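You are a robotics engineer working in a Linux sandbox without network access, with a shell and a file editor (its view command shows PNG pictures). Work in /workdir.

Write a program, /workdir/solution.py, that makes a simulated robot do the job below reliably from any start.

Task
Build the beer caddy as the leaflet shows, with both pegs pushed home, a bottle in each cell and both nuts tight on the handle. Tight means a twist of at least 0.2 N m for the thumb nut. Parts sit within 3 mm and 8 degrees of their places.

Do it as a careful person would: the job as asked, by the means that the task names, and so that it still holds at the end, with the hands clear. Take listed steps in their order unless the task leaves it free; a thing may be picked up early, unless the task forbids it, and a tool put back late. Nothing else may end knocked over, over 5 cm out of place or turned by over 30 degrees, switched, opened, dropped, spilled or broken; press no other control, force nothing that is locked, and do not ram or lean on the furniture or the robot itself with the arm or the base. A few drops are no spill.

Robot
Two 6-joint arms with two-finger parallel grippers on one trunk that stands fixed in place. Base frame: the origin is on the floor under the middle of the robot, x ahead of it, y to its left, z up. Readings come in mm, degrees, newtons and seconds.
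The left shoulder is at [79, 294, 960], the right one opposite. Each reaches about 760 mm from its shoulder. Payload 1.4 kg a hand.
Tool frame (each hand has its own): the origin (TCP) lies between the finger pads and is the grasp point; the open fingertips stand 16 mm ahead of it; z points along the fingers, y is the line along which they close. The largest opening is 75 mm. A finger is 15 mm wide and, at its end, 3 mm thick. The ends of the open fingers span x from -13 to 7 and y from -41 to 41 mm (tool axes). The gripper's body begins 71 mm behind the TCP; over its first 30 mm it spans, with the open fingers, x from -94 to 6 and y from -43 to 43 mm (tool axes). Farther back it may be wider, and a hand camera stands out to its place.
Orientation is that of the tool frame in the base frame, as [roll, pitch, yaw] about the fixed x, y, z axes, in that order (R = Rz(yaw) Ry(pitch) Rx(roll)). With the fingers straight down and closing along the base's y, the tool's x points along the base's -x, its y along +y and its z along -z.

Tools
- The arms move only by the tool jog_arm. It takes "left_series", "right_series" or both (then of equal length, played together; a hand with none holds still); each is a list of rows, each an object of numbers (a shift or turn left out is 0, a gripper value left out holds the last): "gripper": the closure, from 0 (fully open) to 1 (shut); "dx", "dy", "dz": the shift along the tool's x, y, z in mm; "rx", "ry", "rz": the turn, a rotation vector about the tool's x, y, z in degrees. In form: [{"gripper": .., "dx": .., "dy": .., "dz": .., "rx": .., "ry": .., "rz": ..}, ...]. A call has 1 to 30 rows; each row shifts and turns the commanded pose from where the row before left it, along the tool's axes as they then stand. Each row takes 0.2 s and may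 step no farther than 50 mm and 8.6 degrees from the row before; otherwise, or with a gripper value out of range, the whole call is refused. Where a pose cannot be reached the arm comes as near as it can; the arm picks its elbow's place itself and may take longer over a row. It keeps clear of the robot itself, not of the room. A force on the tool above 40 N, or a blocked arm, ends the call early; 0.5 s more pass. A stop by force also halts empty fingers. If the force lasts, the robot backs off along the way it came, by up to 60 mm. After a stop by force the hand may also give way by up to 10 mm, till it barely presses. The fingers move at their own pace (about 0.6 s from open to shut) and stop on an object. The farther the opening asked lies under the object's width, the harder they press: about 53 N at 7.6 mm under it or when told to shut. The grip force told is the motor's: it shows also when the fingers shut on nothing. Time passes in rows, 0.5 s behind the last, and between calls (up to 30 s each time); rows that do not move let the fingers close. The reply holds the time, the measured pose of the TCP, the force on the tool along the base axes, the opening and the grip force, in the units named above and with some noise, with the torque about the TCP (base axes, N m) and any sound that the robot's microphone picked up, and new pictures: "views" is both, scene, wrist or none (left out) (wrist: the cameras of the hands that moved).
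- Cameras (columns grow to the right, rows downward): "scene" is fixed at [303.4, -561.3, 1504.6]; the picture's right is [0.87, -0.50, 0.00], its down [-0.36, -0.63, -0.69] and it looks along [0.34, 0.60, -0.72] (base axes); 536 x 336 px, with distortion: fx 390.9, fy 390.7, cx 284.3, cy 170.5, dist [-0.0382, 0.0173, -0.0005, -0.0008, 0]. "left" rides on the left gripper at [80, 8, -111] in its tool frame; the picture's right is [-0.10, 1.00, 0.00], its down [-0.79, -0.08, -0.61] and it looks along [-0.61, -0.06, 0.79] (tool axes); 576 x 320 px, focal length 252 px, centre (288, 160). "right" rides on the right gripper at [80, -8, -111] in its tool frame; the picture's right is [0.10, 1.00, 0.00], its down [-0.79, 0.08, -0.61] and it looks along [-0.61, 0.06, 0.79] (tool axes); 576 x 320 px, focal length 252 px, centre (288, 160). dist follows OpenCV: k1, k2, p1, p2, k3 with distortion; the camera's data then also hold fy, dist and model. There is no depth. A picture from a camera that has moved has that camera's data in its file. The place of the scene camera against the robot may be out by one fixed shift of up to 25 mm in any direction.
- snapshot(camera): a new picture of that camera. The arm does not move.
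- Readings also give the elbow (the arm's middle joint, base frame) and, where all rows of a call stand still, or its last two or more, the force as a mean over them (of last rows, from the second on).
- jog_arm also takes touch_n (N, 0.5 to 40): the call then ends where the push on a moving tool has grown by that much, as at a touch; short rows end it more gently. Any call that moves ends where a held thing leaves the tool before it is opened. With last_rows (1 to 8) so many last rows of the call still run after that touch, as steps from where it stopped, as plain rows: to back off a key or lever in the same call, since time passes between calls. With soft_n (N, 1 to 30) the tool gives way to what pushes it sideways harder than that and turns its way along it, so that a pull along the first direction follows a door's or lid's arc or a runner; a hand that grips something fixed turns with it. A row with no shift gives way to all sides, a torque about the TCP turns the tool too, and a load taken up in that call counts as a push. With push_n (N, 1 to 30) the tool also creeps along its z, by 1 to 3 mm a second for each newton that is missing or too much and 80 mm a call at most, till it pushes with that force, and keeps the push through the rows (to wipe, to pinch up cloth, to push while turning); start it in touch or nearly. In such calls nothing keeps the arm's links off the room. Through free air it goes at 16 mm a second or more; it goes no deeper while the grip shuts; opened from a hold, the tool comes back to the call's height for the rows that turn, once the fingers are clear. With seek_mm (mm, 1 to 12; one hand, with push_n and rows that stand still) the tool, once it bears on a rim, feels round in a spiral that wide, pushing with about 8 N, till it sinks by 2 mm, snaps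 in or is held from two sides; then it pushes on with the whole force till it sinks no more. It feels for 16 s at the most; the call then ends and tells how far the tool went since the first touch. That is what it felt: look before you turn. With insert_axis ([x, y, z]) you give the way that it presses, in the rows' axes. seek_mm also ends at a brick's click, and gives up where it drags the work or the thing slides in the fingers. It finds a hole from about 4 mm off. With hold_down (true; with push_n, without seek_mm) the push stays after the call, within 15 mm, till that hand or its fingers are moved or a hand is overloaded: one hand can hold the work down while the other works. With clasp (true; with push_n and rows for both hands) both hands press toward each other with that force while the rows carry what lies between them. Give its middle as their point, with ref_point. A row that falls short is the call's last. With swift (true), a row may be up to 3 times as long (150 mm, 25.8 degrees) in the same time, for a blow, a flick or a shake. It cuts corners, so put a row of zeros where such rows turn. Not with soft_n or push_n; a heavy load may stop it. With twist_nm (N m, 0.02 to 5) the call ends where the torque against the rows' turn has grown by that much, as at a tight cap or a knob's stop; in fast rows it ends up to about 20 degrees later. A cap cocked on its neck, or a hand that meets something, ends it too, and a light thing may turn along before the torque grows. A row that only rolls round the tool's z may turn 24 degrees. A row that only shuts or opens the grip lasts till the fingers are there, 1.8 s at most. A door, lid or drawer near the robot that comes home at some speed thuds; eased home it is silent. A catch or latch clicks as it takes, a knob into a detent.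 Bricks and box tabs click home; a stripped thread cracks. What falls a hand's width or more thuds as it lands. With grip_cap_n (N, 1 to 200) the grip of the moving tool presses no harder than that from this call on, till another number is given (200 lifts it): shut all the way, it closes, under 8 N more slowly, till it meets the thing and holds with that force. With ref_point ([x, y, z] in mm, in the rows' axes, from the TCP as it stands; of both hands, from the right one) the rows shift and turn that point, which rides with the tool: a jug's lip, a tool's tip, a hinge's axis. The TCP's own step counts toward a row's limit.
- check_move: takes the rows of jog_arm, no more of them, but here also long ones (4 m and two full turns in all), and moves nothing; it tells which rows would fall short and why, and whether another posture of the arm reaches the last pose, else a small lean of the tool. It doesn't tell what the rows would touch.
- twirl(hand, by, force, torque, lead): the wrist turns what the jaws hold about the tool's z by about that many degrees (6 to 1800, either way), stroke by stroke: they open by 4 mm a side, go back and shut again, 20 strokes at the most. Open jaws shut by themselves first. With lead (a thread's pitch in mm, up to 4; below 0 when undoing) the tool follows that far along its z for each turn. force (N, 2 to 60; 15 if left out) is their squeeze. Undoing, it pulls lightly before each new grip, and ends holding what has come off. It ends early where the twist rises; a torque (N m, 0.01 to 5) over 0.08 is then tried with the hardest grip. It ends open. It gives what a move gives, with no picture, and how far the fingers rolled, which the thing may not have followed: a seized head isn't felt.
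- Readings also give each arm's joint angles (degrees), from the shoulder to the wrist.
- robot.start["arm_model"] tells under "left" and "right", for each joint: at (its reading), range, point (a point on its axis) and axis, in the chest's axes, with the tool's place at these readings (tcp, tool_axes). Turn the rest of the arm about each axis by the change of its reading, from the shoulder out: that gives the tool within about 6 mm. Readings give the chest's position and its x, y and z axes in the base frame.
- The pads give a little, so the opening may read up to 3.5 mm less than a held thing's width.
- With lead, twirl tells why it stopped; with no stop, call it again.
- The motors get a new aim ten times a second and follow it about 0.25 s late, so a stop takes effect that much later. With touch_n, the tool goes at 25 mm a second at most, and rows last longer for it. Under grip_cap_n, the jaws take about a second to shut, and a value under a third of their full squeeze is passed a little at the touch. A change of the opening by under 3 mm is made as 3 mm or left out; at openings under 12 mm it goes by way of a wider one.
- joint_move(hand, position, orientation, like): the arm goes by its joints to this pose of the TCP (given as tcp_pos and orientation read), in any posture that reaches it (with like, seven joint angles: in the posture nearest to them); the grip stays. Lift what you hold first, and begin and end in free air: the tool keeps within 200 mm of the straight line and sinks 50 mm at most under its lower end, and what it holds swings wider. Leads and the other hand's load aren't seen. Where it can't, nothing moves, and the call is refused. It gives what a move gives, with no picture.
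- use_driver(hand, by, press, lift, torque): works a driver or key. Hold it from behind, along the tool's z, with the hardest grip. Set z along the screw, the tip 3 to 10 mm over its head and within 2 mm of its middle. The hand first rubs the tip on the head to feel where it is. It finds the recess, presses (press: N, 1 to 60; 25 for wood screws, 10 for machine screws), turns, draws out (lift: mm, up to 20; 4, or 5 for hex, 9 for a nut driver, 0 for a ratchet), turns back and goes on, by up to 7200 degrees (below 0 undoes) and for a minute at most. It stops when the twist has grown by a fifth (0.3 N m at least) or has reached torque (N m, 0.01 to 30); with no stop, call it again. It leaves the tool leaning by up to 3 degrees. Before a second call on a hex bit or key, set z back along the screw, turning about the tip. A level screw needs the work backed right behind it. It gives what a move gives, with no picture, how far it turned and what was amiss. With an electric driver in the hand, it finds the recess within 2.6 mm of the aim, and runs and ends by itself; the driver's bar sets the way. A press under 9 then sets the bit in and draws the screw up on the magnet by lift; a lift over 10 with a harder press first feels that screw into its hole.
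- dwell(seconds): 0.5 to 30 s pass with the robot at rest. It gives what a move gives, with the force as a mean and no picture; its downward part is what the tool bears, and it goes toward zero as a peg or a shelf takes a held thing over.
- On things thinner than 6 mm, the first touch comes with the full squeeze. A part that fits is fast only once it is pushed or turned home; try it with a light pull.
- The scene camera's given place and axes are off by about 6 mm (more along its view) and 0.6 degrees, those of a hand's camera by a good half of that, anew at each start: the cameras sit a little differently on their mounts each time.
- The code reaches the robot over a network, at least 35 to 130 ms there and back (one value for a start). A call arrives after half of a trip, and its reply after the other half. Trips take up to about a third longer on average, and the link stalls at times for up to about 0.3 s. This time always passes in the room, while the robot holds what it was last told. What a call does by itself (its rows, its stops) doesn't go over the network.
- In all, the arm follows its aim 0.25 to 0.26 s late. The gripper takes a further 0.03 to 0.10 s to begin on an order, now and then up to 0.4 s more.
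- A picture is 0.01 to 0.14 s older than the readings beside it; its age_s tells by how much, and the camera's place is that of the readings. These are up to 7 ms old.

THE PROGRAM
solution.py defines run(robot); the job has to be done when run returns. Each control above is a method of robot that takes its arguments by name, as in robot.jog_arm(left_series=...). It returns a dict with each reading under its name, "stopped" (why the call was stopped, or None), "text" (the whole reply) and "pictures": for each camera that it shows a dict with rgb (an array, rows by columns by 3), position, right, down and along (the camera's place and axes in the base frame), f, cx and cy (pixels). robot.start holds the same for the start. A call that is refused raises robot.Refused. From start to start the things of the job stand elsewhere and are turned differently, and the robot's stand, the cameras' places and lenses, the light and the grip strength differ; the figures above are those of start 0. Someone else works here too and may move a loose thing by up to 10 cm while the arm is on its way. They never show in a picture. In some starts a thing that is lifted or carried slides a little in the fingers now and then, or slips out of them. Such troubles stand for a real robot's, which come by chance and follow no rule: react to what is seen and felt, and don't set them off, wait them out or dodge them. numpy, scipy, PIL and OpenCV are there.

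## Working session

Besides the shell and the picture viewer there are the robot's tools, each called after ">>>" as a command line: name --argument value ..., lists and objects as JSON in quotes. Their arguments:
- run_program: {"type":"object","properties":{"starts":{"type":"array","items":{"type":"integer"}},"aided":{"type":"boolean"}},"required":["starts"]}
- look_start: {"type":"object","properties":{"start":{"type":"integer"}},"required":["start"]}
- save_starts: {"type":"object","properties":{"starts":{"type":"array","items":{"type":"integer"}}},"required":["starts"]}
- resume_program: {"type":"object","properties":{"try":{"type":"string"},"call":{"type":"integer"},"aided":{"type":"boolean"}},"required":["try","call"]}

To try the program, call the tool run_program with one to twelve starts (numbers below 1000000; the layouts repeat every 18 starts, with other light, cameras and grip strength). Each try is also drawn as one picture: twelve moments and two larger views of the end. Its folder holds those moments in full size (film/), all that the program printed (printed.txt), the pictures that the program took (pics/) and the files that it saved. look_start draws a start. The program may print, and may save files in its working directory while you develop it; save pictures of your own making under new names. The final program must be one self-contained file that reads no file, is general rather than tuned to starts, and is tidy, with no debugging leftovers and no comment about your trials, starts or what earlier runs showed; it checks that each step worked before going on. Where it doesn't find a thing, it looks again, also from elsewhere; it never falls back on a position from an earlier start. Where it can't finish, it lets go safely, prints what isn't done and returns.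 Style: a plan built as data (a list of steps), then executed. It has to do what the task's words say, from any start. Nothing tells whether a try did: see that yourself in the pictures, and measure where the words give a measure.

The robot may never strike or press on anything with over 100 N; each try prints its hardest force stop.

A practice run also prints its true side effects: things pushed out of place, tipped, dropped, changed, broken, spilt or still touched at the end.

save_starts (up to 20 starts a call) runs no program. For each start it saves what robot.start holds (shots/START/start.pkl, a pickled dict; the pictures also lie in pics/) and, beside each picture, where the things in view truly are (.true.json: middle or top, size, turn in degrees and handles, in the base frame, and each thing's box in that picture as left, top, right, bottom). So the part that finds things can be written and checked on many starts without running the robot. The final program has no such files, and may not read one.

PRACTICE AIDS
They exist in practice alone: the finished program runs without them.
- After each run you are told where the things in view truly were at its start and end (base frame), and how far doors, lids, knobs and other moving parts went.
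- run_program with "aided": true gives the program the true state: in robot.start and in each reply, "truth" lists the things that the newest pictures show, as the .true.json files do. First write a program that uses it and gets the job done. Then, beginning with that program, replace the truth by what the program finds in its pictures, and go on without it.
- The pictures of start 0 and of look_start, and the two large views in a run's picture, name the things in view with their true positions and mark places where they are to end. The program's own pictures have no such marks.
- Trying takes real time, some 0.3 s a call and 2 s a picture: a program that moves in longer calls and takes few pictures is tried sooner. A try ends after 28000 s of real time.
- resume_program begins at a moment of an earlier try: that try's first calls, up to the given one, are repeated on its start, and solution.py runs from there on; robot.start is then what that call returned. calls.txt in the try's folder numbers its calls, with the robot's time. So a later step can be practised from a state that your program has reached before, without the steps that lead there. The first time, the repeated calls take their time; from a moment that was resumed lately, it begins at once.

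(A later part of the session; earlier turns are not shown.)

```bash
cd /workdir && cat src/p7_motion.py src/p8_handling.py
```

```text
# ---------------------------------------------------------------- moving the arms

STIFFNESS = np.array([1.4, 1.4, 1.4, 0.175, 0.175, 0.175])  # N m for each degree that a joint trails its aim
FRICTION = np.array([0.27, 0.15, 0.1, 0.52, 0.44, 0.41])  # degrees by which it trails when it bears nothing
BEARING = np.array([0.0, 0.077, 0.06, 0.2, 0.05, 0.02])  # further degrees for each N m that it bears
WEIGHTS = {"bottle": 3.5, "end board": 1.4, "nut": 0.5, "slat": 0.4, "handle": 0.4,
           "notched divider": 0.3, "forked divider": 0.3, "peg": 0.05}  # N


def torques(places, axes, point, force):
    return np.cross(axes, point - places) @ force / 1000


def own_weight(tool, places, axes):
    """The torques with which the joints hold up the arm itself."""
    links = [((places[1] + places[2]) / 2, 12.8, 2), ((places[2] + places[3]) / 2, 9.8, 3),
             (places[4], 5.9, 4), (apply(tool, [-30, 0, -110]), 8.8, 6)]
    return sum(torques(places, axes, point, weight * UP) * (np.arange(6) < joints) for point, weight, joints in links)


def eased(count):
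    shares = np.arange(1, count + 1) / count
    return shares ** 2 * (3 - 2 * shares)


def stretch(start, end, mm, degrees=3.0):
    """Poses from one to another, no farther apart than so many mm and degrees."""
    shift, turn = difference(start, end)
    count = int(max(norm(shift) / mm, norm(turn) / degrees)) + 1
    return [between(start, end, share) for share in np.arange(1, count + 1) / count]


def row(before, after):
    step = inv(before) @ after
    return dict(zip(("dx", "dy", "dz", "rx", "ry", "rz"), map(float, (*step[:3, 3], *to_rotvec(step[:3, :3])))))


class Arms:
    """Turns wanted poses into rows for the robot, and keeps the world up with the readings."""

    def __init__(self, robot):
        self.robot, self.world, self.reply = robot, World(), robot.start
        self.world.read(robot.start)
        self.aim = dict(self.world.joints)
        self.sag = {hand: np.array([0, -0.2, 0, 0, 0, 0]) for hand in HANDS}

    def tool(self, hand):
        return self.world.pose(self.world.tool[hand])

    def force(self, hand):
        return np.array(self.reply[hand + "_ft_force"])

    def commands(self, hand, aims):
        """The commanded poses from now on through these aims; a step too long for one row is split."""
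        poses = [tool_at(hand, self.aim[hand])]
        for joints in aims:
            poses += stretch(poses[-1], tool_at(hand, joints), 49.5, 8.5)
        return poses

    def send(self, aims, opening=None, **options):
        """Plays each hand's list of aims, and keeps track of where the commands have got to."""
        series = {hand: self.commands(hand, joints) for hand, joints in aims.items()}
        count = max(map(len, series.values()))
        extra = {} if opening is None else {"gripper": float(np.clip(1 - opening / 75, 0, 1))}
        for first in range(0, count - 1, 30):
            part = {hand: (poses + poses[-1:] * count)[first:min(first + 31, count)] for hand, poses in series.items()}
            self.reply = self.robot.jog_arm(
                **{hand + "_series": [row(*step) | extra for step in zip(poses, poses[1:])] for hand, poses in part.items()},
                **options)
            self.world.read(self.reply)
            short = re.search(r"\(row (\d+): ([^;]*); short by ([\d.]+) mm", self.reply["text"])
            for hand, poses in part.items():
                pose = poses[-1]
                if short:
                    before, after = poses[int(short[1]) - 1:][:2]
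                    pose = between(after, before, min(float(short[3]) / max(norm(difference(before, after)[0]), 0.1), 1))
                self.aim[hand] = self.world.joints[hand] if self.reply["stopped"] else joints_for(hand, pose)
            if self.reply["stopped"]:
                raise Stopped(f"an arm was stopped: {self.reply['stopped']}")
            if short:
                raise NoWay(short[2])

    def steer(self, hand, way, pushes=None):
        """Aims that make the joints pass through the angles of a way in spite of load and friction.

        pushes: for each of them, a point in the tool's frame and the force (N) to be exerted there.
        Also gives the way in which each joint went last."""
        aims, now, ways, held = [], self.world.joints[hand], np.zeros(6), self.world.held(hand)
        for number, joints in enumerate(way):
            moving = np.abs(joints - now) > 0.05
            ways, now = np.where(moving, np.sign(joints - now), ways), np.where(moving, joints, now)
            tool, places, axes = chain(hand, joints)
            loads = [] if pushes is None else [pushes[number]]
            if held:
                loads.append((apply(held.pose, held.shape.corners.mean(0) * [1, 1, 0.8]), WEIGHTS[held.kind] * UP))
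            load = sum(torques(places, axes, apply(tool, point), force) for point, force in loads)
            friction = FRICTION + BEARING * np.abs(own_weight(tool, places, axes) + load)
            aims.append(joints + self.sag[hand] + load / STIFFNESS + ways * friction)
        return aims, ways

    def follow(self, hand, way, opening=None, free=True):
        """Leads the joints along a way; in free air, this also tells how they sag."""
        aims, ways = self.steer(hand, list(way) + [way[-1]])
        self.send({hand: aims}, opening)
        if free and way[-1][2] > 42:
            self.sag[hand] = self.sag[hand] + 0.3 * np.abs(ways) * np.clip(way[-1] - self.world.joints[hand], -0.6, 0.6)

    def line(self, hand, *tools, mm=10.0, opening=None, free=True):
        """Moves the tool in straight lines through these poses, by so many mm a row."""
        corners = (self.tool(hand),) + tools
        poses = [pose for start, end in zip(corners, tools) for pose in stretch(start, end, mm, 0.3 * mm)]
        self.follow(hand, [self.world.joints_to(hand, pose) for pose in poses], opening, free)

    def settle(self, hand, tool, within=1.2, tries=3):
        """Nudges the tool until it is so near to a pose."""
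        for _ in range(tries):
            shift, turn = difference(self.tool(hand), tool)
            if norm(shift) < within and norm(turn) < 0.6 * within:
                return
            self.line(hand, tool, mm=3)

    def travel(self, hand, joints, opening=None, **room):
        """Goes to these joint angles by a free way."""
        widest = max(self.world.opening[hand], opening or 0)
        corners = Room(self.world, hand, widest, **room).way(self.world.joints[hand], joints)
        speed, way = 0.6 if self.world.held(hand) else 0.9, []
        for start, end in zip(corners, corners[1:]):
            poses = [tool_at(hand, angles) for angles in np.linspace(start, end, 9)]
            steps = [difference(a, b) for a, b in zip(poses, poses[1:])]
            rows = 8 * max(max(norm(shift) / 49, norm(turn) / 8.4) for shift, turn in steps) / speed
            way += list(start + np.outer(eased(int(1.4 * rows) + 2), end - start))
        self.follow(hand, way, opening)

    def grip(self, hand, opening, **options):
        """Opens or shuts the fingers where the hand stands; gives the opening that they have reached."""
        self.send({hand: [self.aim[hand]] * 2}, opening, **options)
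        return self.world.opening[hand]

    def picture(self, hand):
        return View(self.robot.snapshot(camera=hand)["pictures"][hand])


# ---------------------------------------------------------------- how each part is held and where it goes

def pinch(x, y, tip_z, yaw, pitch):
    """The tool's pose that has the pads' ends at (x, y) and the lowest fingertip at tip_z."""
    turn = pointing(yaw, pitch)
    place = np.array([x, y, 0.0]) - 9 * turn[:, 2]
    place[2] = tip_z - (FINGER_TIP @ turn.T)[:, 2].min()
    return frame(place, turn)


def peg_pinch(yaw, pitch):
    """One finger on the end of the peg's head, the other on its shoulder, just over the shaft."""
    return backed(frame((-19.25, 0, 0), pointing(yaw, pitch)), 20.5)


# width: between the fingers; play: how much wider they open; rise: the lift that frees the part;
# turns: the turns about z that leave it the same; grips: (cost, the tool's pose in the part's frame).
Handling = namedtuple("Handling", "width play rise turns grips")
ROUND = tuple(range(0, 360, 15))
HANDLING = {
    "floor": Handling(19.6, 8, 0, (0, 180), [
        (pitch / 100, pinch(82.2, 0, 10, yaw, pitch)) for yaw in (90, 270) for pitch in (10, 25, 38, 48)]),
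    "end board": Handling(12, 18, 45, (0,), [
        (pitch / 100, pinch(0, 0, 172, yaw, pitch)) for yaw in (90, 270) for pitch in (25, 35, 45, 55, 70, 85)]),
    "peg": Handling(21.5, 14, 35, (0,), [
        (abs(pitch - 32) / 60, peg_pinch(yaw, pitch)) for yaw in (90, 270) for pitch in (10, 20, 30, 40)]),
    "slat": Handling(8, 16, 40, (0, 180), [
        (abs(pitch - 15) / 60, pinch(-x, 0, 57, 0, pitch)) for pitch, x in ((0, 44), (10, 28), (20, 12), (27, 0))]),
    "notched divider": Handling(6, 16, 40, (0, 180), [
        (pitch / 60, pinch(x, 0, 57, 0, pitch)) for pitch in (0, 10, 20, 30) for x in (-20, 20)]),
    "forked divider": Handling(6, 16, 40, (0, 180), [
        (pitch / 60, pinch(-x, 0, 51, 0, pitch)) for pitch, x in ((0, 44), (10, 28), (20, 12))]),
    "bottle": Handling(30, 20, 35, ROUND, [
        (abs(pitch - 45) / 100, pinch(0, 0, 150, 0, pitch)) for pitch in (30, 45, 60, 72)]),
    "handle": Handling(26, 18, 35, (0, 180), [
        (pitch / 100, pinch(0, 0, 3, 0, pitch)) for pitch in (5, 15, 25, 35, 43)]),
    "nut": Handling(25, 18, 35, ROUND, [
        (pitch / 60, pinch(0, 0, 3, 0, pitch)) for pitch in (5, 15, 25, 35, 43)]),
}

# A place on the caddy: the part's pose in the floor's frame, the way in which it goes in, how far
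# from its place it first meets the caddy, and how far from its place it is let go.
Seat = namedtuple("Seat", "kind pose way entry release")
BOARD_SEATS = [Seat("end board", flat(66 * end, 0, 4, 90 + 90 * end), -UP, 20, 0) for end in (-1, 1)]
PEG_SEATS = [Seat("peg", flat(83.5 * end, 0, 14, 90 + 90 * end), np.array([-end, 0, 0]), 38.5, 22) for end in (-1, 1)]
SLAT_SEATS = [Seat("slat", flat(0, 64.6 * side, 24), -UP, 84, 0) for side in (-1, 1)]
NOTCHED_SEAT = Seat("notched divider", flat(0, 0, 16, 90), -UP, 80, 0)
FORKED_SEAT = Seat("forked divider", flat(0, 0, 24), -UP, 64, 48)
BOTTLE_SEATS = [Seat("bottle", flat(31.5 * end, 31.8 * side, 24), -UP, 72, 0) for side in (-1, 1) for end in (-1, 1)]
HANDLE_SEAT = Seat("handle", flat(0, 0, 209), -UP, 32, 0)
NUT_SEATS = [Seat("nut", flat(66 * end, 0, 225), -UP, 16, 0) for end in (-1, 1)]

# One way to do half of a move: the tool's poses, and the part's pose with the turn that was chosen.
Half = namedtuple("Half", "cost blockers pose tools")
Move = namedtuple("Move", "cost hand thing grip take give")


def short_of(seat, mm):
    """The part's pose, in the floor's frame, while it has still so far to go."""
    return shifted(seat.pose, -mm * seat.way)


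def best_half(room, poses, tools_for):
    """The cheapest of some like poses of a part; tools_for gives the tool's poses for one of them."""
    def spare(pose):
        return min(joint_room(room.world.joints_to(room.hand, tool)) for tool in tools_for(pose))

    def twist(pose):
        joints = room.world.joints_to(room.hand, tools_for(pose)[0])
        return (abs(joints[5]) + abs(joints[4] - 90)) / 300

    best = Half(np.inf, [], None, None)
    for pose in sorted((pose for pose in poses if spare(pose) >= 2.5), key=twist):
        if twist(pose) + 0.45 < best.cost:
            cost, blockers = room.judge(tools_for(pose))
            best = min(best, Half(cost + twist(pose), blockers, pose, tools_for(pose)), key=lambda half: half.cost)
    return best


def alike(kind, pose):
    return [pose @ flat(0, 0, 0, turn) for turn in HANDLING[kind].turns]


def on_bench(room, kind, pose, grip):
    """The best way to take a part from this pose with this grip, or to set it down there."""
    rise = HANDLING[kind].rise
    return best_half(room, alike(kind, pose), lambda at: [backed(at @ grip), at @ grip, raised(at @ grip, rise)])


def on_caddy(room, floor, seat, grip):
    """The best way to lead a part to its seat with this grip."""
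    def tools_for(pose):
        tools = [floor @ shifted(pose, -mm * seat.way) @ grip
                 for mm in (seat.entry + 20, (seat.entry + seat.release) / 2, seat.release)]
        return tools + [backed(tools[-1], 25)]

    return best_half(room, alike(seat.kind, seat.pose), tools_for)


def gripper_room(world, hand, kind, **room):
    handling = HANDLING[kind]
    return Room(world, hand, handling.width + handling.play, loaded=False, others=(), **room)


def stock(world, kind):
    """The parts of a kind that are not yet on the caddy."""
    return [thing for thing in world.all(kind) if thing.seat is None]


def moves_to(world, seat, floor_pose, things, **room):
    """The ways to take one of these things to a seat, cheapest first; for None, only the way in counts."""
    moves = []
    for hand in HANDS:
        space = gripper_room(world, hand, seat.kind, **room)
        for cost, grip in HANDLING[seat.kind].grips:
            give = on_caddy(space, floor_pose, seat, grip)
            for thing in things if give.cost < np.inf else ():
                space.overlook(thing)
                take = Half(0, [], None, []) if thing is None else on_bench(space, seat.kind, world.pose(thing), grip)
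                space.overlook(None)
                blockers = [blocker for blocker in give.blockers if blocker is not thing]
                total = cost + take.cost + give.cost - 3 * (len(give.blockers) - len(blockers))
                moves.append(Move(total, hand, thing, grip, take, give._replace(blockers=blockers)))
    return sorted((move for move in moves if move.cost < np.inf), key=lambda move: move.cost)


def rehearse(world, floor, site, seats):
    """The best move to each of the seats if the caddy stood at a site, as far as there is one."""
    caddy = members(world, floor)
    built = [(thing.shape, site @ inv(world.pose(floor)) @ world.pose(thing)) for thing in caddy]
    gone, best = caddy + [thing for thing in world.things if is_loose(thing)], []
    for seat in seats:
        racked = [thing for thing in stock(world, seat.kind) if thing not in gone]
        moves = moves_to(world, seat, site, racked or [None], ignore=gone, extra=built)
        if not moves:
            break
        best.append(moves[0])
        gone, built = gone + [moves[0].thing], built + [(SHAPES[seat.kind], site @ seat.pose)]
    return best


def hand_bodies(hand, kind, tools):
    handling = HANDLING[kind]
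    return [(shape, tool @ pose) for tool in tools
            for shape, pose in gripper_bodies(hand, handling.width + handling.play)]


def sites_for(world, floor, seats):
    """Places for the caddy, best first, from which most of the next seats can be served."""
    caddy, now, found = members(world, floor), world.pose(floor), []
    others = [thing for thing in world.things if thing not in caddy]
    solids, loose = Solids([(thing.shape, world.pose(thing)) for thing in others]), list(map(is_loose, others))
    nearest = max(world.bench[0, 3] + WORKTOP[0, 0] + 85, 365)

    def judge(place):
        site = flat(max(place[0], nearest), place[1], BENCH_Z, place[2])
        close = solids.gaps(apply(site, skin(floor.shape, 11.0))) < 14
        if not (close & ~np.array(loose)).any():
            moves = rehearse(world, floor, site, seats)
            cost = sum(move.cost - 2.4 for move in moves) + 2.5 * (len(moves) < len(seats)) + 0.4 * close.sum()
            if moves:
                found.append((cost + norm(site[:3, 3] - now[:3, 3]) / 250, tuple(place), site))

    for _ in range(36):
        judge(world.random.uniform([nearest - 30, world.bench[1, 3] - 310, 88], [nearest + 60, world.bench[1, 3] - 170, 138]))
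    for _ in range(30 * bool(found)):
        best = sorted(found, key=lambda entry: entry[0])[world.random.integers(min(2, len(found)))]
        judge(best[1] + world.random.normal(size=3) * [12, 12, 5])
    return [site for *_, site in sorted(found, key=lambda entry: entry[0])]


def slides_to(world, floor, site):
    """The ways to slide the caddy to a site, held by a board or by the wall beyond an empty mortise."""
    caddy, now, moves = members(world, floor), world.pose(floor), []
    boards = [thing for thing in caddy if thing.kind == "end board"]
    others = [thing for thing in world.things if thing not in caddy]
    solids = Solids([(thing.shape, world.pose(thing)) for thing in others])
    points = np.vstack(skins([(thing.shape, inv(now) @ world.pose(thing)) for thing in caddy]))
    for goal, lead in itertools.product(alike("floor", site), (1.0, 2.0, 0.5)):
        shift, turn = difference(now, goal)
        path = [frame(now[:3, 3] + share * shift, from_rotvec(share ** lead * turn) @ now[:3, :3])
                for share in np.linspace(0, 1, 9)]
        gaps = np.array([solids.gaps(apply(pose, points)) for pose in path])
        swept = [thing for thing, gap in zip(others, gaps.T) if gap[1:].min() < min(12, gap[0] - 1)]
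        if norm(turn) > 130 or not all(map(is_loose, swept)):
            continue
        for hand, thing in itertools.product(HANDS, boards or [floor]):
            room = gripper_room(world, hand, thing.kind, ignore=caddy)
            alone = gripper_room(world, hand, thing.kind, ignore=others + [thing])
            for (cost, grip), held in itertools.product(HANDLING[thing.kind].grips, alike(thing.kind, world.pose(thing))):
                tools = [pose @ inv(now) @ held @ grip for pose in path]
                tools = [backed(tools[0])] + tools + [backed(tools[-1])]
                reach, blockers = room.judge(tools[:1] + tools[1::2] + tools[-1:])
                if reach < np.inf and alone.judge(tools[:2])[0] < np.inf:
                    blockers = blockers + [blocker for blocker in swept if blocker not in blockers]
                    cost += reach + 3 * len(swept) + norm(turn) / 200 + 0.1 * (lead != 1)
                    moves.append(Move(cost, hand, thing, grip, Half(0, blockers, held, tools), Half(0, [], path, tools)))
    return sorted(moves, key=lambda move: move.cost)


def parking_for(world, thing, taboo, uses, needed):
    """A move that sets a thing down clear of the taboo bodies, where one of its later moves can take it.

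    uses are those moves; needed tells that the thing is moved for their sake alone."""
    kind, pose, random = thing.kind, world.pose(thing), world.random
    rooms = {hand: gripper_room(world, hand, kind, ignore=[thing]) for hand in HANDS}
    takes = [Move(cost + take.cost, hand, thing, grip, take, None) for hand in HANDS for cost, grip in HANDLING[kind].grips
             for take in [on_bench(rooms[hand], kind, pose, grip)] if take.cost < np.inf]
    takes = sorted(takes, key=lambda move: move.cost)[:5]
    things, taboo = Solids(rooms["left"].bodies[:-1]), Solids(list(taboo) + [(TRUNK, frame())])
    points, (low, high) = skin(thing.shape, 11.0), WORKTOP + [(18, 0), (0, 0)]
    best, tried = Move(np.inf, *[None] * 5), 0
    for turn in range(3000 * bool(takes)):
        spot = world.bench @ flat(*random.uniform(low, high), 0, random.uniform(0, 360))
        spot = flat(*spot[:2, 3], pose[2, 3], yaw_of(spot))
        placed = apply(spot, points)
        if (apply(inv(world.bench), placed)[:, 0].min() < low[0] or things.gaps(placed).min() < 30 - turn / 200
                or taboo.gaps(placed).min() < 14):
            continue
        later = min([use.cost - uses[0].cost + on_bench(rooms[use.hand], kind, spot, use.grip).cost for use in uses[:6]]
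                    + [np.inf if needed else 4.0])
        for move in takes:
            if move.cost + later + 0.45 < best.cost:
                give = on_bench(rooms[move.hand], kind, spot, move.grip)
                cost = move.cost + give.cost + later + norm(spot[:3, 3] - pose[:3, 3]) / 1000
                if cost < best.cost and not give.blockers:
                    best = move._replace(cost=cost, give=give)
        tried += 1
        if tried > 60 and best.cost < np.inf or tried > 400:
            break
    if best.cost == np.inf:
        raise Trouble(f"there is no place to which the {kind} can be moved")
    return best
```

```bash
cd /workdir && cat src/p9_bench.py src/pa_fitting.py src/pb_finishing.py
```

```text
# ---------------------------------------------------------------- work on the bench

GRIPPED = np.array([1.2, 0.25, 1.2, 0.4, 1.2, 0.4])  # doubt about a part in the fingers, along the tool's axes
GRID = lift(np.mgrid[WORKTOP[0, 0] + 15:WORKTOP[1, 0]:24, WORKTOP[0, 1]:WORKTOP[1, 1]:24].reshape(2, -1).T, 2, 12)


class Changed(Exception):
    """The things are not as the plan had them; it has to be made anew."""


class Bench:
    """Finds, takes, moves and sets down things."""

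    def __init__(self, robot):
        self.arms = Arms(robot)
        self.world = self.arms.world
        self.unseen = np.ones(len(GRID))
        self.reserved, self.uses = [], {}
        views = {hand: View(robot.start["pictures"][hand]) for hand in HANDS}
        for hand in HANDS:
            self.look(hand, view=views[hand])
        find_missing(self.world, "left", views["left"])

    @property
    def floor(self):
        return self.world.all("floor")[0]

    def look(self, hand, watched=(), view=None):
        world = self.world
        scores = absorb(world, hand, view or self.arms.picture(hand), watched)
        if world.bench is not None:
            camera, points = world.pose(world.camera[hand]), apply(world.bench, GRID)
            nearness = np.minimum(300 / np.linalg.norm(points - camera[:3, 3], axis=1), 1) ** 2
            self.unseen *= 1 - 0.8 * nearness * Outlook(world, hand).shown(camera, points)
        return scores

    def go(self, hand, choices, opening=None, **room):
        """Takes an arm to the first of some sets of joint angles to which there is a way."""
        for joints in choices[:3]:
            try:
                return self.arms.travel(hand, joints, opening, **room)
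            except NoWay:
                continue
        raise NoWay(f"the {hand} arm has no free way")

    def rest(self, hand):
        pose = frame((265, 320 * side_of(hand), 1050), pointing(-25 * side_of(hand), 18))
        joints = self.world.joints_to(hand, pose)
        if norm(joints - self.world.joints[hand]) > 8:
            self.arms.travel(hand, joints)
            self.look(hand)

    def reach(self, hand, tools, opening=None, **room):
        """Takes the tool to the first of some poses, with the other arm clear of them all."""
        world, idle = self.world, other(hand)
        joints = [world.joints_to(hand, tool) for tool in tools]
        space = Room(world, hand, opening, **room)
        passed = [*np.linspace(world.joints[hand], joints[0], 8), *joints]
        if min(space.gaps(angles)[space.other_arm].min() for angles in passed) < 30:
            self.rest(idle)
        try:
            self.arms.travel(hand, joints[0], opening, **room)
        except NoWay:
            self.rest(idle)
            self.arms.travel(hand, joints[0], opening, **room)

    def find_all(self):
        """Looks about, first where it has seen least, until no part is missing."""
        world = self.world
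        for turn in range(16):
            if not missing(world):
                return
            points = apply(AHEAD if world.bench is None else world.bench, GRID)
            free = [hand for hand in HANDS if not world.held(hand)]
            weights = {hand: self.unseen * soft(side_of(hand) * points[:, 1] + 60, 50) for hand in free}
            hand = max(free, key=lambda hand: weights[hand].sum() * world.random.uniform(0.6, 1))
            views = Outlook(world, hand).on_points(points, weights[hand] ** 2)
            self.unseen **= 0.75
            if views:
                self.go(hand, views)
                self.look(hand)
        if missing(world):
            raise Trouble("not found: " + ", ".join(sought.members[-1][0] for sought in missing(world)))

    def lose(self, thing):
        """Gives up a thing's place; it will be looked for, first round where it was."""
        away = np.linalg.norm(apply(self.world.bench, GRID) - self.world.pose(thing)[:3, 3], axis=1)
        self.unseen = np.maximum(self.unseen, 0.15 + np.exp(-(away / 120) ** 2))
        if thing in self.world.things:
            self.world.things.remove(thing)

    def confirm(self, hand, thing):
        """Looks at a thing that is about to be taken, allowing that it may have been moved."""
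        world, view = self.world, self.arms.picture(hand)
        loose = thing.parent is None
        for width in (1, 7):
            if loose:
                world.loosen(thing, ON_BENCH * [width, width, 1, 1, 1, 1.5 * width])
            agreement, outline = self.look(hand, [thing], view).get(thing, (1, 0))
            if thing in world.things and (agreement > 0.5 or outline < 5 or not loose):
                return
            if thing not in world.things:
                break
        self.lose(thing)
        self.look(hand, view=view)
        raise Changed(f"the {thing.kind} is not where it was")

    def grasp(self, move):
        """Shuts the fingers on the thing of a move."""
        world, arms, hand, thing = self.world, self.arms, move.hand, move.thing
        handling = HANDLING[thing.kind]
        turn = inv(world.pose(thing)) @ min(alike(thing.kind, world.pose(thing)),
                                            key=lambda pose: norm(difference(pose, move.take.pose)[1]))
        self.reach(hand, move.take.tools, handling.width + handling.play)
        for mm in (20, 0):
            self.confirm(hand, thing)
            tool = world.pose(thing) @ turn @ move.grip
            shift, twist = difference(move.take.tools[1], tool)
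            if norm(shift) > 9 or norm(twist) > 9:
                raise Changed(f"the {thing.kind} has been moved")
            arms.line(hand, *([backed(tool, 42)] * (mm > 0)), backed(tool, mm), mm=8 if mm else 4, free=mm > 0)
        arms.settle(hand, tool, 2.0, 2)
        width = arms.grip(hand, 0)
        if not handling.width - 4.5 < width < handling.width + 2:
            arms.grip(hand, handling.width + handling.play)
            arms.line(hand, backed(arms.tool(hand), 45))
            raise Changed(f"the fingers shut to {width:.1f} mm instead of holding the {thing.kind}")
        return turn

    def take(self, move):
        """Takes a thing and lifts it free."""
        world, arms, hand, thing = self.world, self.arms, move.hand, move.thing
        turn = self.grasp(move)
        shift, twist = difference(frame(), inv(arms.tool(hand)) @ world.pose(thing) @ turn @ move.grip)
        pose = frame(shift * [1, 0, 1], from_rotvec(twist * [0, 1, 0])) @ inv(move.grip)
        world.put(thing, world.tool[hand], pose, EXACT)
        world.loosen(thing, GRIPPED, arms.tool(hand))
        arms.line(hand, raised(arms.tool(hand), HANDLING[thing.kind].rise), mm=6, free=False)
        self.look(hand)

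    def let_go(self, hand, kind, mm=45):
        """Opens the fingers and draws them back as far as the arm has room."""
        world, arms, handling = self.world, self.arms, HANDLING[kind]
        arms.grip(hand, handling.width + handling.play)
        room, tool = Room(world, hand), arms.tool(hand)
        ways = [backed(tool, mm), raised(backed(tool, 0.6 * mm), 0.6 * mm), raised(tool, mm), backed(tool, 25)]
        clear = [min(joint_room(joints) * 4, room.clearance(joints), 10)
                 for joints in (world.joints_to(hand, way) for way in ways)]
        arms.line(hand, ways[int(np.argmax(clear))], mm=8, free=False)

    def set_down(self, move):
        world, arms, hand, thing = self.world, self.arms, move.hand, move.thing
        spot = move.give.pose
        self.reach(hand, [raised(spot, HANDLING[thing.kind].rise) @ inv(thing.pose), *move.give.tools])
        world.loosen(thing, SLID, arms.tool(hand))
        self.look(hand)
        arms.line(hand, raised(spot, 8) @ inv(thing.pose), mm=8)
        arms.line(hand, raised(spot, -1.5) @ inv(thing.pose), mm=3, free=False)
        there = world.pose(thing)
        world.put(thing, None, flat(*there[:2, 3], spot[2, 3], yaw_of(there)), ON_BENCH * [3, 3, 1, 1, 1, 4])
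        self.let_go(hand, thing.kind)
        self.look(hand, [thing])

    def park(self, thing, taboo=(), uses=None, depth=0):
        """Moves a thing out of the way, or to where one of the given moves can take it."""
        later = uses or self.uses.get(thing.kind, [])
        move = parking_for(self.world, thing, self.reserved + list(taboo), later, uses is not None)
        if move.take.blockers and depth < 3:
            bodies = hand_bodies(move.hand, thing.kind, move.take.tools)
            return self.park(move.take.blockers[0], list(taboo) + bodies, depth=depth + 1)
        self.take(move)
        self.set_down(move)

    def reserve(self, site, seats):
        """Notes the space that the hands will need round the caddy, and the grips that suit its seats."""
        world, floor = self.world, self.floor
        self.reserved, self.uses = [(floor.shape, site)], {}
        built = [(thing.shape, site @ inv(world.pose(floor)) @ world.pose(thing)) for thing in members(world, floor)]
        gone = members(world, floor) + [thing for thing in world.things if is_loose(thing)]
        for seat in seats:
            moves = moves_to(world, seat, site, [None], ignore=gone + stock(world, seat.kind), extra=built)
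            for move in moves[:1]:
                self.reserved += hand_bodies(move.hand, seat.kind, move.give.tools[::2])
            self.uses[seat.kind] = sorted(self.uses.get(seat.kind, []) + moves[:3], key=lambda move: move.cost)
            built = built + [(SHAPES[seat.kind], site @ seat.pose)]
        self.reserved += built

    def slide(self, move):
        """Slides the caddy along the path of a move."""
        world, arms, hand, floor = self.world, self.arms, move.hand, self.floor
        self.grasp(move)
        in_hand, path = inv(arms.tool(hand)) @ world.pose(floor), move.give.pose
        arms.line(hand, *(pose @ inv(path[0]) @ world.pose(floor) @ inv(in_hand) for pose in path[1:]), mm=9, free=False)
        there = arms.tool(hand) @ in_hand
        flip = 180 * (len(members(world, floor)) == 1 and yaw_of(there) < 0)
        world.put(floor, None, flat(*there[:2, 3], BENCH_Z, yaw_of(there) + flip), ON_BENCH * [4, 4, 1, 1, 1, 3])
        self.let_go(hand, move.thing.kind)
        self.look(hand)

    def move_caddy(self, seats):
        """Brings the caddy to where the arms can serve the next seats, clearing its path first."""
        world = self.world
        sites = sites_for(world, self.floor, [seat for seat in seats if seat.kind != "bottle" and seat.kind != "nut"] or seats)
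        site = next((site for site in sites[:12] if slides_to(world, self.floor, site)), None)
        if site is None:
            raise Trouble("there is no place for the caddy that the arms can reach")
        self.reserve(site, seats)
        for _ in range(14):
            try:
                self.find_all()
                moves = slides_to(world, self.floor, site)
                if not moves:
                    break
                if not moves[0].take.blockers:
                    return self.slide(moves[0])
                taboo = hand_bodies(moves[0].hand, moves[0].thing.kind, moves[0].take.tools)
                self.park(moves[0].take.blockers[0], taboo + [(self.floor.shape, pose) for pose in moves[0].give.pose])
            except Changed as change:
                print("Planning anew:", change)
        raise Changed("the caddy's path is not free")


# ---------------------------------------------------------------- leading parts into their seats

# How a part is led in. It goes corner first: lead is that corner. profile has rows of (mm still to
# go, dip of the x side, dip of the y side, yaw); gates are where it may catch on a rim.
Course = namedtuple("Course", "lead profile gates")
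COURSES = {
    "end board": Course((6, 40, 0), [(8, 0, 0, 0), (17, 6, 3, 0)], (20,)),
    "slat": Course((64.5, 4, 0), [(70, 0, 0, 0), (79, 1.5, 7, 0)], (84,)),
    "notched divider": Course((59.5, 3, 0), [(1, 0, 0, 0), (6, 1.2, 7, 0), (14, 1.2, 7, 0), (66, 1.2, 0, 0),
                                             (76, 1.2, 0, 16)], (80, 8)),
    "forked divider": Course((0, 3, 0), [(54, 0, 0, 0), (62, 0, 5, 0), (69, 0, 5, 0), (80, 0, 0, 28)], (64,)),
    "bottle": Course((27, 0, 0), [(54, 0, 0, 0), (62, 3, 0, 0)], (72, 64)),
    "handle": Course((66, 0, 0), [(20, 0, 0, 0), (27, 1.5, 0, 0)], (32,)),
    "nut": Course((0, 0, 0), [(0, 0, 0, 0)], (16,)),
    "peg": Course((0, 0, 0), [(0, 0, 0, 0)], (38.5,)),
}
WOBBLE = np.array([0.15, 0.15, 0.03, 0.15, 0.5, 0.1])  # of a board in its mortise, along its own axes


class Way:
    """The poses, in the floor's frame, through which a part goes to its seat."""

    def __init__(self, seat, pose, signs):
        self.seat, self.home, self.signs, self.course = seat, pose, np.array(signs), COURSES[seat.kind]
        self.lead = np.array(self.course.lead) * [*signs[:2], 1]

    def pose(self, togo, shift=np.zeros(3), swing=0.0):
        levels, *angles = np.array(self.course.profile).T
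        dip_x, dip_y, yaw = self.signs * [np.interp(togo, levels, column) for column in angles]
        dipped = frame(self.lead, rot("z", swing) @ rot("y", dip_x) @ rot("x", -dip_y)) @ frame(-self.lead)
        return shifted(self.home @ flat(0, 0, 0, yaw) @ dipped, shift - togo * self.seat.way)

    def togo(self, pose):
        return float((apply(self.home, self.lead) - apply(pose, self.lead)) @ self.seat.way)


class Fitter(Bench):
    """Brings parts to the caddy and fits them."""

    def on_floor(self, thing):
        return inv(self.world.pose(self.floor)) @ self.world.pose(thing)

    def tool_to(self, thing, pose):
        """The tool's pose that has a held thing at a pose in the floor's frame."""
        return self.world.pose(self.floor) @ pose @ inv(thing.pose)

    def touched(self):
        """Allows that a touch has shifted the caddy and rocked its boards."""
        unsettle(self.world, self.floor, 0.7)
        for thing in members(self.world, self.floor):
            if thing.kind == "end board":
                self.world.loosen(thing, WOBBLE, self.world.pose(thing))

    def best_way(self, hand, thing, seat, pose):
        """Of the corners that may go first, the one that leaves the arm most room."""
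        room = gripper_room(self.world, hand, seat.kind)
        ways = [Way(seat, pose, signs) for signs in itertools.product((1, -1), repeat=3)]

        def cost(way):
            levels = [seat.entry + 20] + [row[0] for row in way.course.profile]
            joints = [self.world.joints_to(hand, self.tool_to(thing, way.pose(togo))) for togo in levels]
            return sum(4 / max(joint_room(q) + 2, 0.1) + 6 / max(room.clearance(q) + 2, 0.1) for q in joints)

        return min(ways, key=cost)

    def watch(self, hand, thing, way):
        """Looks until it is known closely how a held thing stands to the caddy; gives the hand that sees it best."""
        world, eye, weights = self.world, hand, np.array([1, 1, 0.6, 0.3, 0.3, 0.8]) * (thing.kind != "peg" or [1, 1, 1, 0, 0, 0])
        tools = [self.tool_to(thing, way.pose(togo)) for togo in (way.seat.entry, way.seat.release)]
        others = [world.joints[hand]] + [world.joints_to(hand, tool) for tool in tools + [backed(tools[-1])]]
        self.look(hand, [thing])
        for _ in range(3):
            point = apply(world.pose(thing), way.lead)
            if np.sqrt(np.diag(world.doubt(thing, self.floor, point)) @ weights ** 2 / 3) < 0.3:
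                break
            eye = other(hand)
            self.go(eye, Outlook(world, eye, others=others).on_pair(thing, members(world, self.floor), point, weights))
            self.look(eye, [thing])
        return eye

    def press(self, hand, thing, way, steps):
        """Leads a held thing through steps of (mm to go, shift, swing, force); gives how far it has yet to go."""
        world, turn = self.world, self.world.pose(self.floor)[:3, :3]
        point = thing.pose[:3, 3]
        joints = [world.joints_to(hand, self.tool_to(thing, way.pose(*step[:3]))) for step in steps]
        self.arms.send({hand: self.arms.steer(hand, joints, [(point, turn @ step[3]) for step in steps])[0]})
        return way.togo(self.on_floor(thing))

    def lead_in(self, hand, thing, way):
        """Advances a held thing, feeling round wherever it catches; tells whether it got to its place."""
        seat, still = way.seat, np.zeros(3)
        across = np.linalg.svd(seat.way[None])[2][1:]
        togo, stride, effort = way.togo(self.on_floor(thing)), 4.0, 0
        while effort < 6:
            if togo < seat.release + 1.5:
                return True
            goal = max([togo - stride, seat.release] + [gate - 4 for gate in way.course.gates if gate < togo - 1])
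            if effort == 0:
                levels = np.linspace(togo, goal, int((togo - goal) / 3) + 3)[1:]
                steps = [(level, still, 0, 0.5 * seat.way) for level in levels]
            else:
                goal, force = max(togo - 2, seat.release), (1 + 0.3 * effort) * seat.way
                steps = [(goal, 0.6 * effort * side, 0.4 * effort * np.sin(0.3 * turn), force + 0.25 * effort * side)
                         for turn in range(1, 21) for side in [ring(1, 8)[turn % 8] @ across]]
                steps += [(goal, still, 0, force)]
            before, togo = togo, self.press(hand, thing, way, steps + steps[-1:])
            went = before - togo > max(0.5 * (before - goal), 2 if effort else 0)
            stride, effort = (min(2 * stride, 20), 0) if went else (4.0, effort + 1)
        return False

    def fit(self, move, seat):
        """Carries the held thing of a move to its seat and leads it in."""
        world, arms, hand, thing = self.world, self.arms, move.hand, move.thing
        way = self.best_way(hand, thing, seat, move.give.pose)
        self.reach(hand, [self.tool_to(thing, way.pose(togo)) for togo in (seat.entry + 20, seat.entry, seat.release)] + [backed(self.tool_to(thing, way.pose(seat.release)))])
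        for _ in range(3):
            world.loosen(thing, SLID, arms.tool(hand))
            eye = self.watch(hand, thing, way)
            for gap in (8, 3):
                arms.line(hand, self.tool_to(thing, way.pose(seat.entry + gap)), mm=4)
                self.look(eye, [thing])
            arms.settle(hand, self.tool_to(thing, way.pose(seat.entry + 2)), 0.8)
            done = self.lead_in(hand, thing, way)
            self.touched()
            if done:
                return way
            togo = way.togo(self.on_floor(thing))
            arms.line(hand, *(self.tool_to(thing, way.pose(level)) for level in np.linspace(togo, seat.entry + 15, 6)),
                      mm=5, free=False)
        raise Trouble(f"the {thing.kind} does not go into its place")

    def leave(self, hand, thing, way):
        """Lets go of a thing at its seat."""
        pose = way.pose(way.seat.release * (thing.kind == "peg"))
        self.world.put(thing, self.floor, pose, spread(0.3, z=0.5, tilt=0.7, yaw=0.3) + 1.5 * np.abs([*way.seat.way, 0, 0, 0]))
        thing.seat = way.seat
        self.let_go(hand, thing.kind)
        for eye in HANDS:
            self.look(eye, [thing])

    def choose(self, seat, seats):
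        """A move to a seat; loose things are put out of its way, and the caddy is moved if need be."""
        world = self.world
        for _ in range(12):
            self.find_all()
            site, things = world.pose(self.floor), stock(world, seat.kind)
            moves = moves_to(world, seat, site, things)
            if moves:
                blockers = moves[0].take.blockers + moves[0].give.blockers
                if not blockers:
                    return moves[0]
                self.park(blockers[0], hand_bodies(moves[0].hand, seat.kind, moves[0].take.tools + moves[0].give.tools))
                continue
            uses = moves_to(world, seat, site, [None], ignore=things)
            if uses and is_loose(things[0]):
                self.park(min(things, key=lambda thing: norm(world.pose(thing)[:3, 3] - site[:3, 3])), uses=uses)
            else:
                self.move_caddy(seats)
        raise Trouble(f"no way was found to bring the {seat.kind} to its place")

    def add(self, seat, seats):
        """Takes a part and fits it to its seat."""
        for _ in range(8):
            try:
                move = self.choose(seat, seats)
                self.take(move)
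                return self.leave(move.hand, move.thing, self.fit(move, seat))
            except Changed as change:
                print("Planning anew:", change)
        raise Trouble(f"the {seat.kind} could not be taken")


# ---------------------------------------------------------------- pressing parts home and tightening the nuts

SHUT_TIP = np.vstack([FINGER_TIP[:4], FINGER_TIP[:4] * [1, -1, 1]])


def touching(point, way, turn):
    """The tool's pose that has the foremost spot of the shut fingertips at a point, and that spot."""
    ahead = SHUT_TIP @ turn.T @ way
    spot = SHUT_TIP[ahead > ahead.max() - 0.8].mean(0)
    return frame(point - turn @ spot, turn), spot


class Builder(Fitter):
    """Adds the steps that need force."""

    def best_touch(self, hand, thing, start, end, way):
        """The tool's axes with which shut fingers best push a thing from one point to another."""
        world, room, found = self.world, Room(self.world, hand, 0, others=()), []
        room.overlook(thing)
        for _ in range(1500):
            turn = pointing(*world.random.uniform([-100, 0, -60], [100, 60, 60]))
            tools = [touching(point, way, turn)[0] for point in (start - 12 * way, end)]
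            joints = [world.joints_to(hand, tool) for tool in tools]
            if turn[:, 2] @ way > 0.2 and min(map(joint_room, joints)) > 6:
                _, places, axes = chain(hand, joints[1])
                cost, blockers = room.judge([backed(tools[0], 30)] + tools)
                found.append((cost + 8 * norm(torques(places, axes, end, way)[3:]), turn, blockers))
        cost, turn, blockers = min(found, key=lambda entry: entry[0], default=(np.inf, None, []))
        if cost == np.inf:
            raise NoWay(f"the {hand} hand can't get behind the {thing.kind}")
        if blockers:
            tools = [touching(point, way, turn)[0] for point in (start - 12 * way, end)]
            self.park(blockers[0], hand_bodies(hand, "slat", [backed(tools[0], 30)] + tools))
            raise Changed(f"a {blockers[0].kind} was in the way")
        return turn

    def squeeze_pegs(self):
        """Both hands push on the pegs' heads, against each other."""
        world, arms = self.world, self.arms
        pegs = dict(zip(HANDS, sorted(world.all("peg"), key=lambda peg: -world.pose(peg)[1, 3])))
        ways, turns = {}, {}

        def head(hand, mm=0.0):
            return apply(world.pose(pegs[hand]), (mm - 30, 0, 0))

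        for hand, peg in pegs.items():
            ways[hand] = world.pose(self.floor)[:3, :3] @ peg.seat.way
            home = apply(world.pose(self.floor) @ peg.seat.pose, (-30, 0, 0))
            turns[hand] = self.best_touch(hand, peg, head(hand), home, ways[hand])
        for hand in HANDS:
            near = touching(head(hand, -12), ways[hand], turns[hand])[0]
            self.reach(hand, [backed(near, 30), near], 0)
            self.look(hand)
            for mm in (12, 4):
                arms.line(hand, touching(head(hand, -mm), ways[hand], turns[hand])[0], mm=5)
                self.look(hand)
        middle, force, gap = apply(world.pose(self.floor), (0, 0, 14)), 1.0, np.inf
        spots = {hand: touching(middle, ways[hand], turns[hand])[1] for hand in HANDS}
        while force < 31:
            before, gap = gap, sum((middle - apply(arms.tool(hand), spots[hand])) @ ways[hand] for hand in HANDS)
            force += 3.0 * (before - gap < 2)
            aims = {}
            for hand in HANDS:
                goal = touching(middle - (gap / 2 - 3) * ways[hand], ways[hand], turns[hand])[0]
                joints = [world.joints_to(hand, goal)] * 3
                aims[hand] = arms.steer(hand, joints, [(spots[hand], force * ways[hand])] * 3)[0]
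                log('   peg',hand,round(gap,1),force,*difference(goal,arms.tool(hand)),arms.force(hand),arms.reply[hand+'_ft_torque'])
            arms.send(aims)
        for hand in HANDS:
            log('   peg',hand,*difference(goal,arms.tool(hand)),arms.force(hand))
        arms.send({hand: list(np.linspace(arms.aim[hand], world.joints[hand], 8)) for hand in HANDS})
        self.touched()
        for hand, peg in pegs.items():
            arms.line(hand, backed(shifted(arms.tool(hand), -8 * ways[hand]), 30), mm=6, free=False)
            world.put(peg, self.floor, short_of(peg.seat, 2), spread(4, 0.3, z=0.3, tilt=0.7, yaw=0.5))
            self.look(hand, [peg])
            log('   peg at',peg.pose[:3,3])
```

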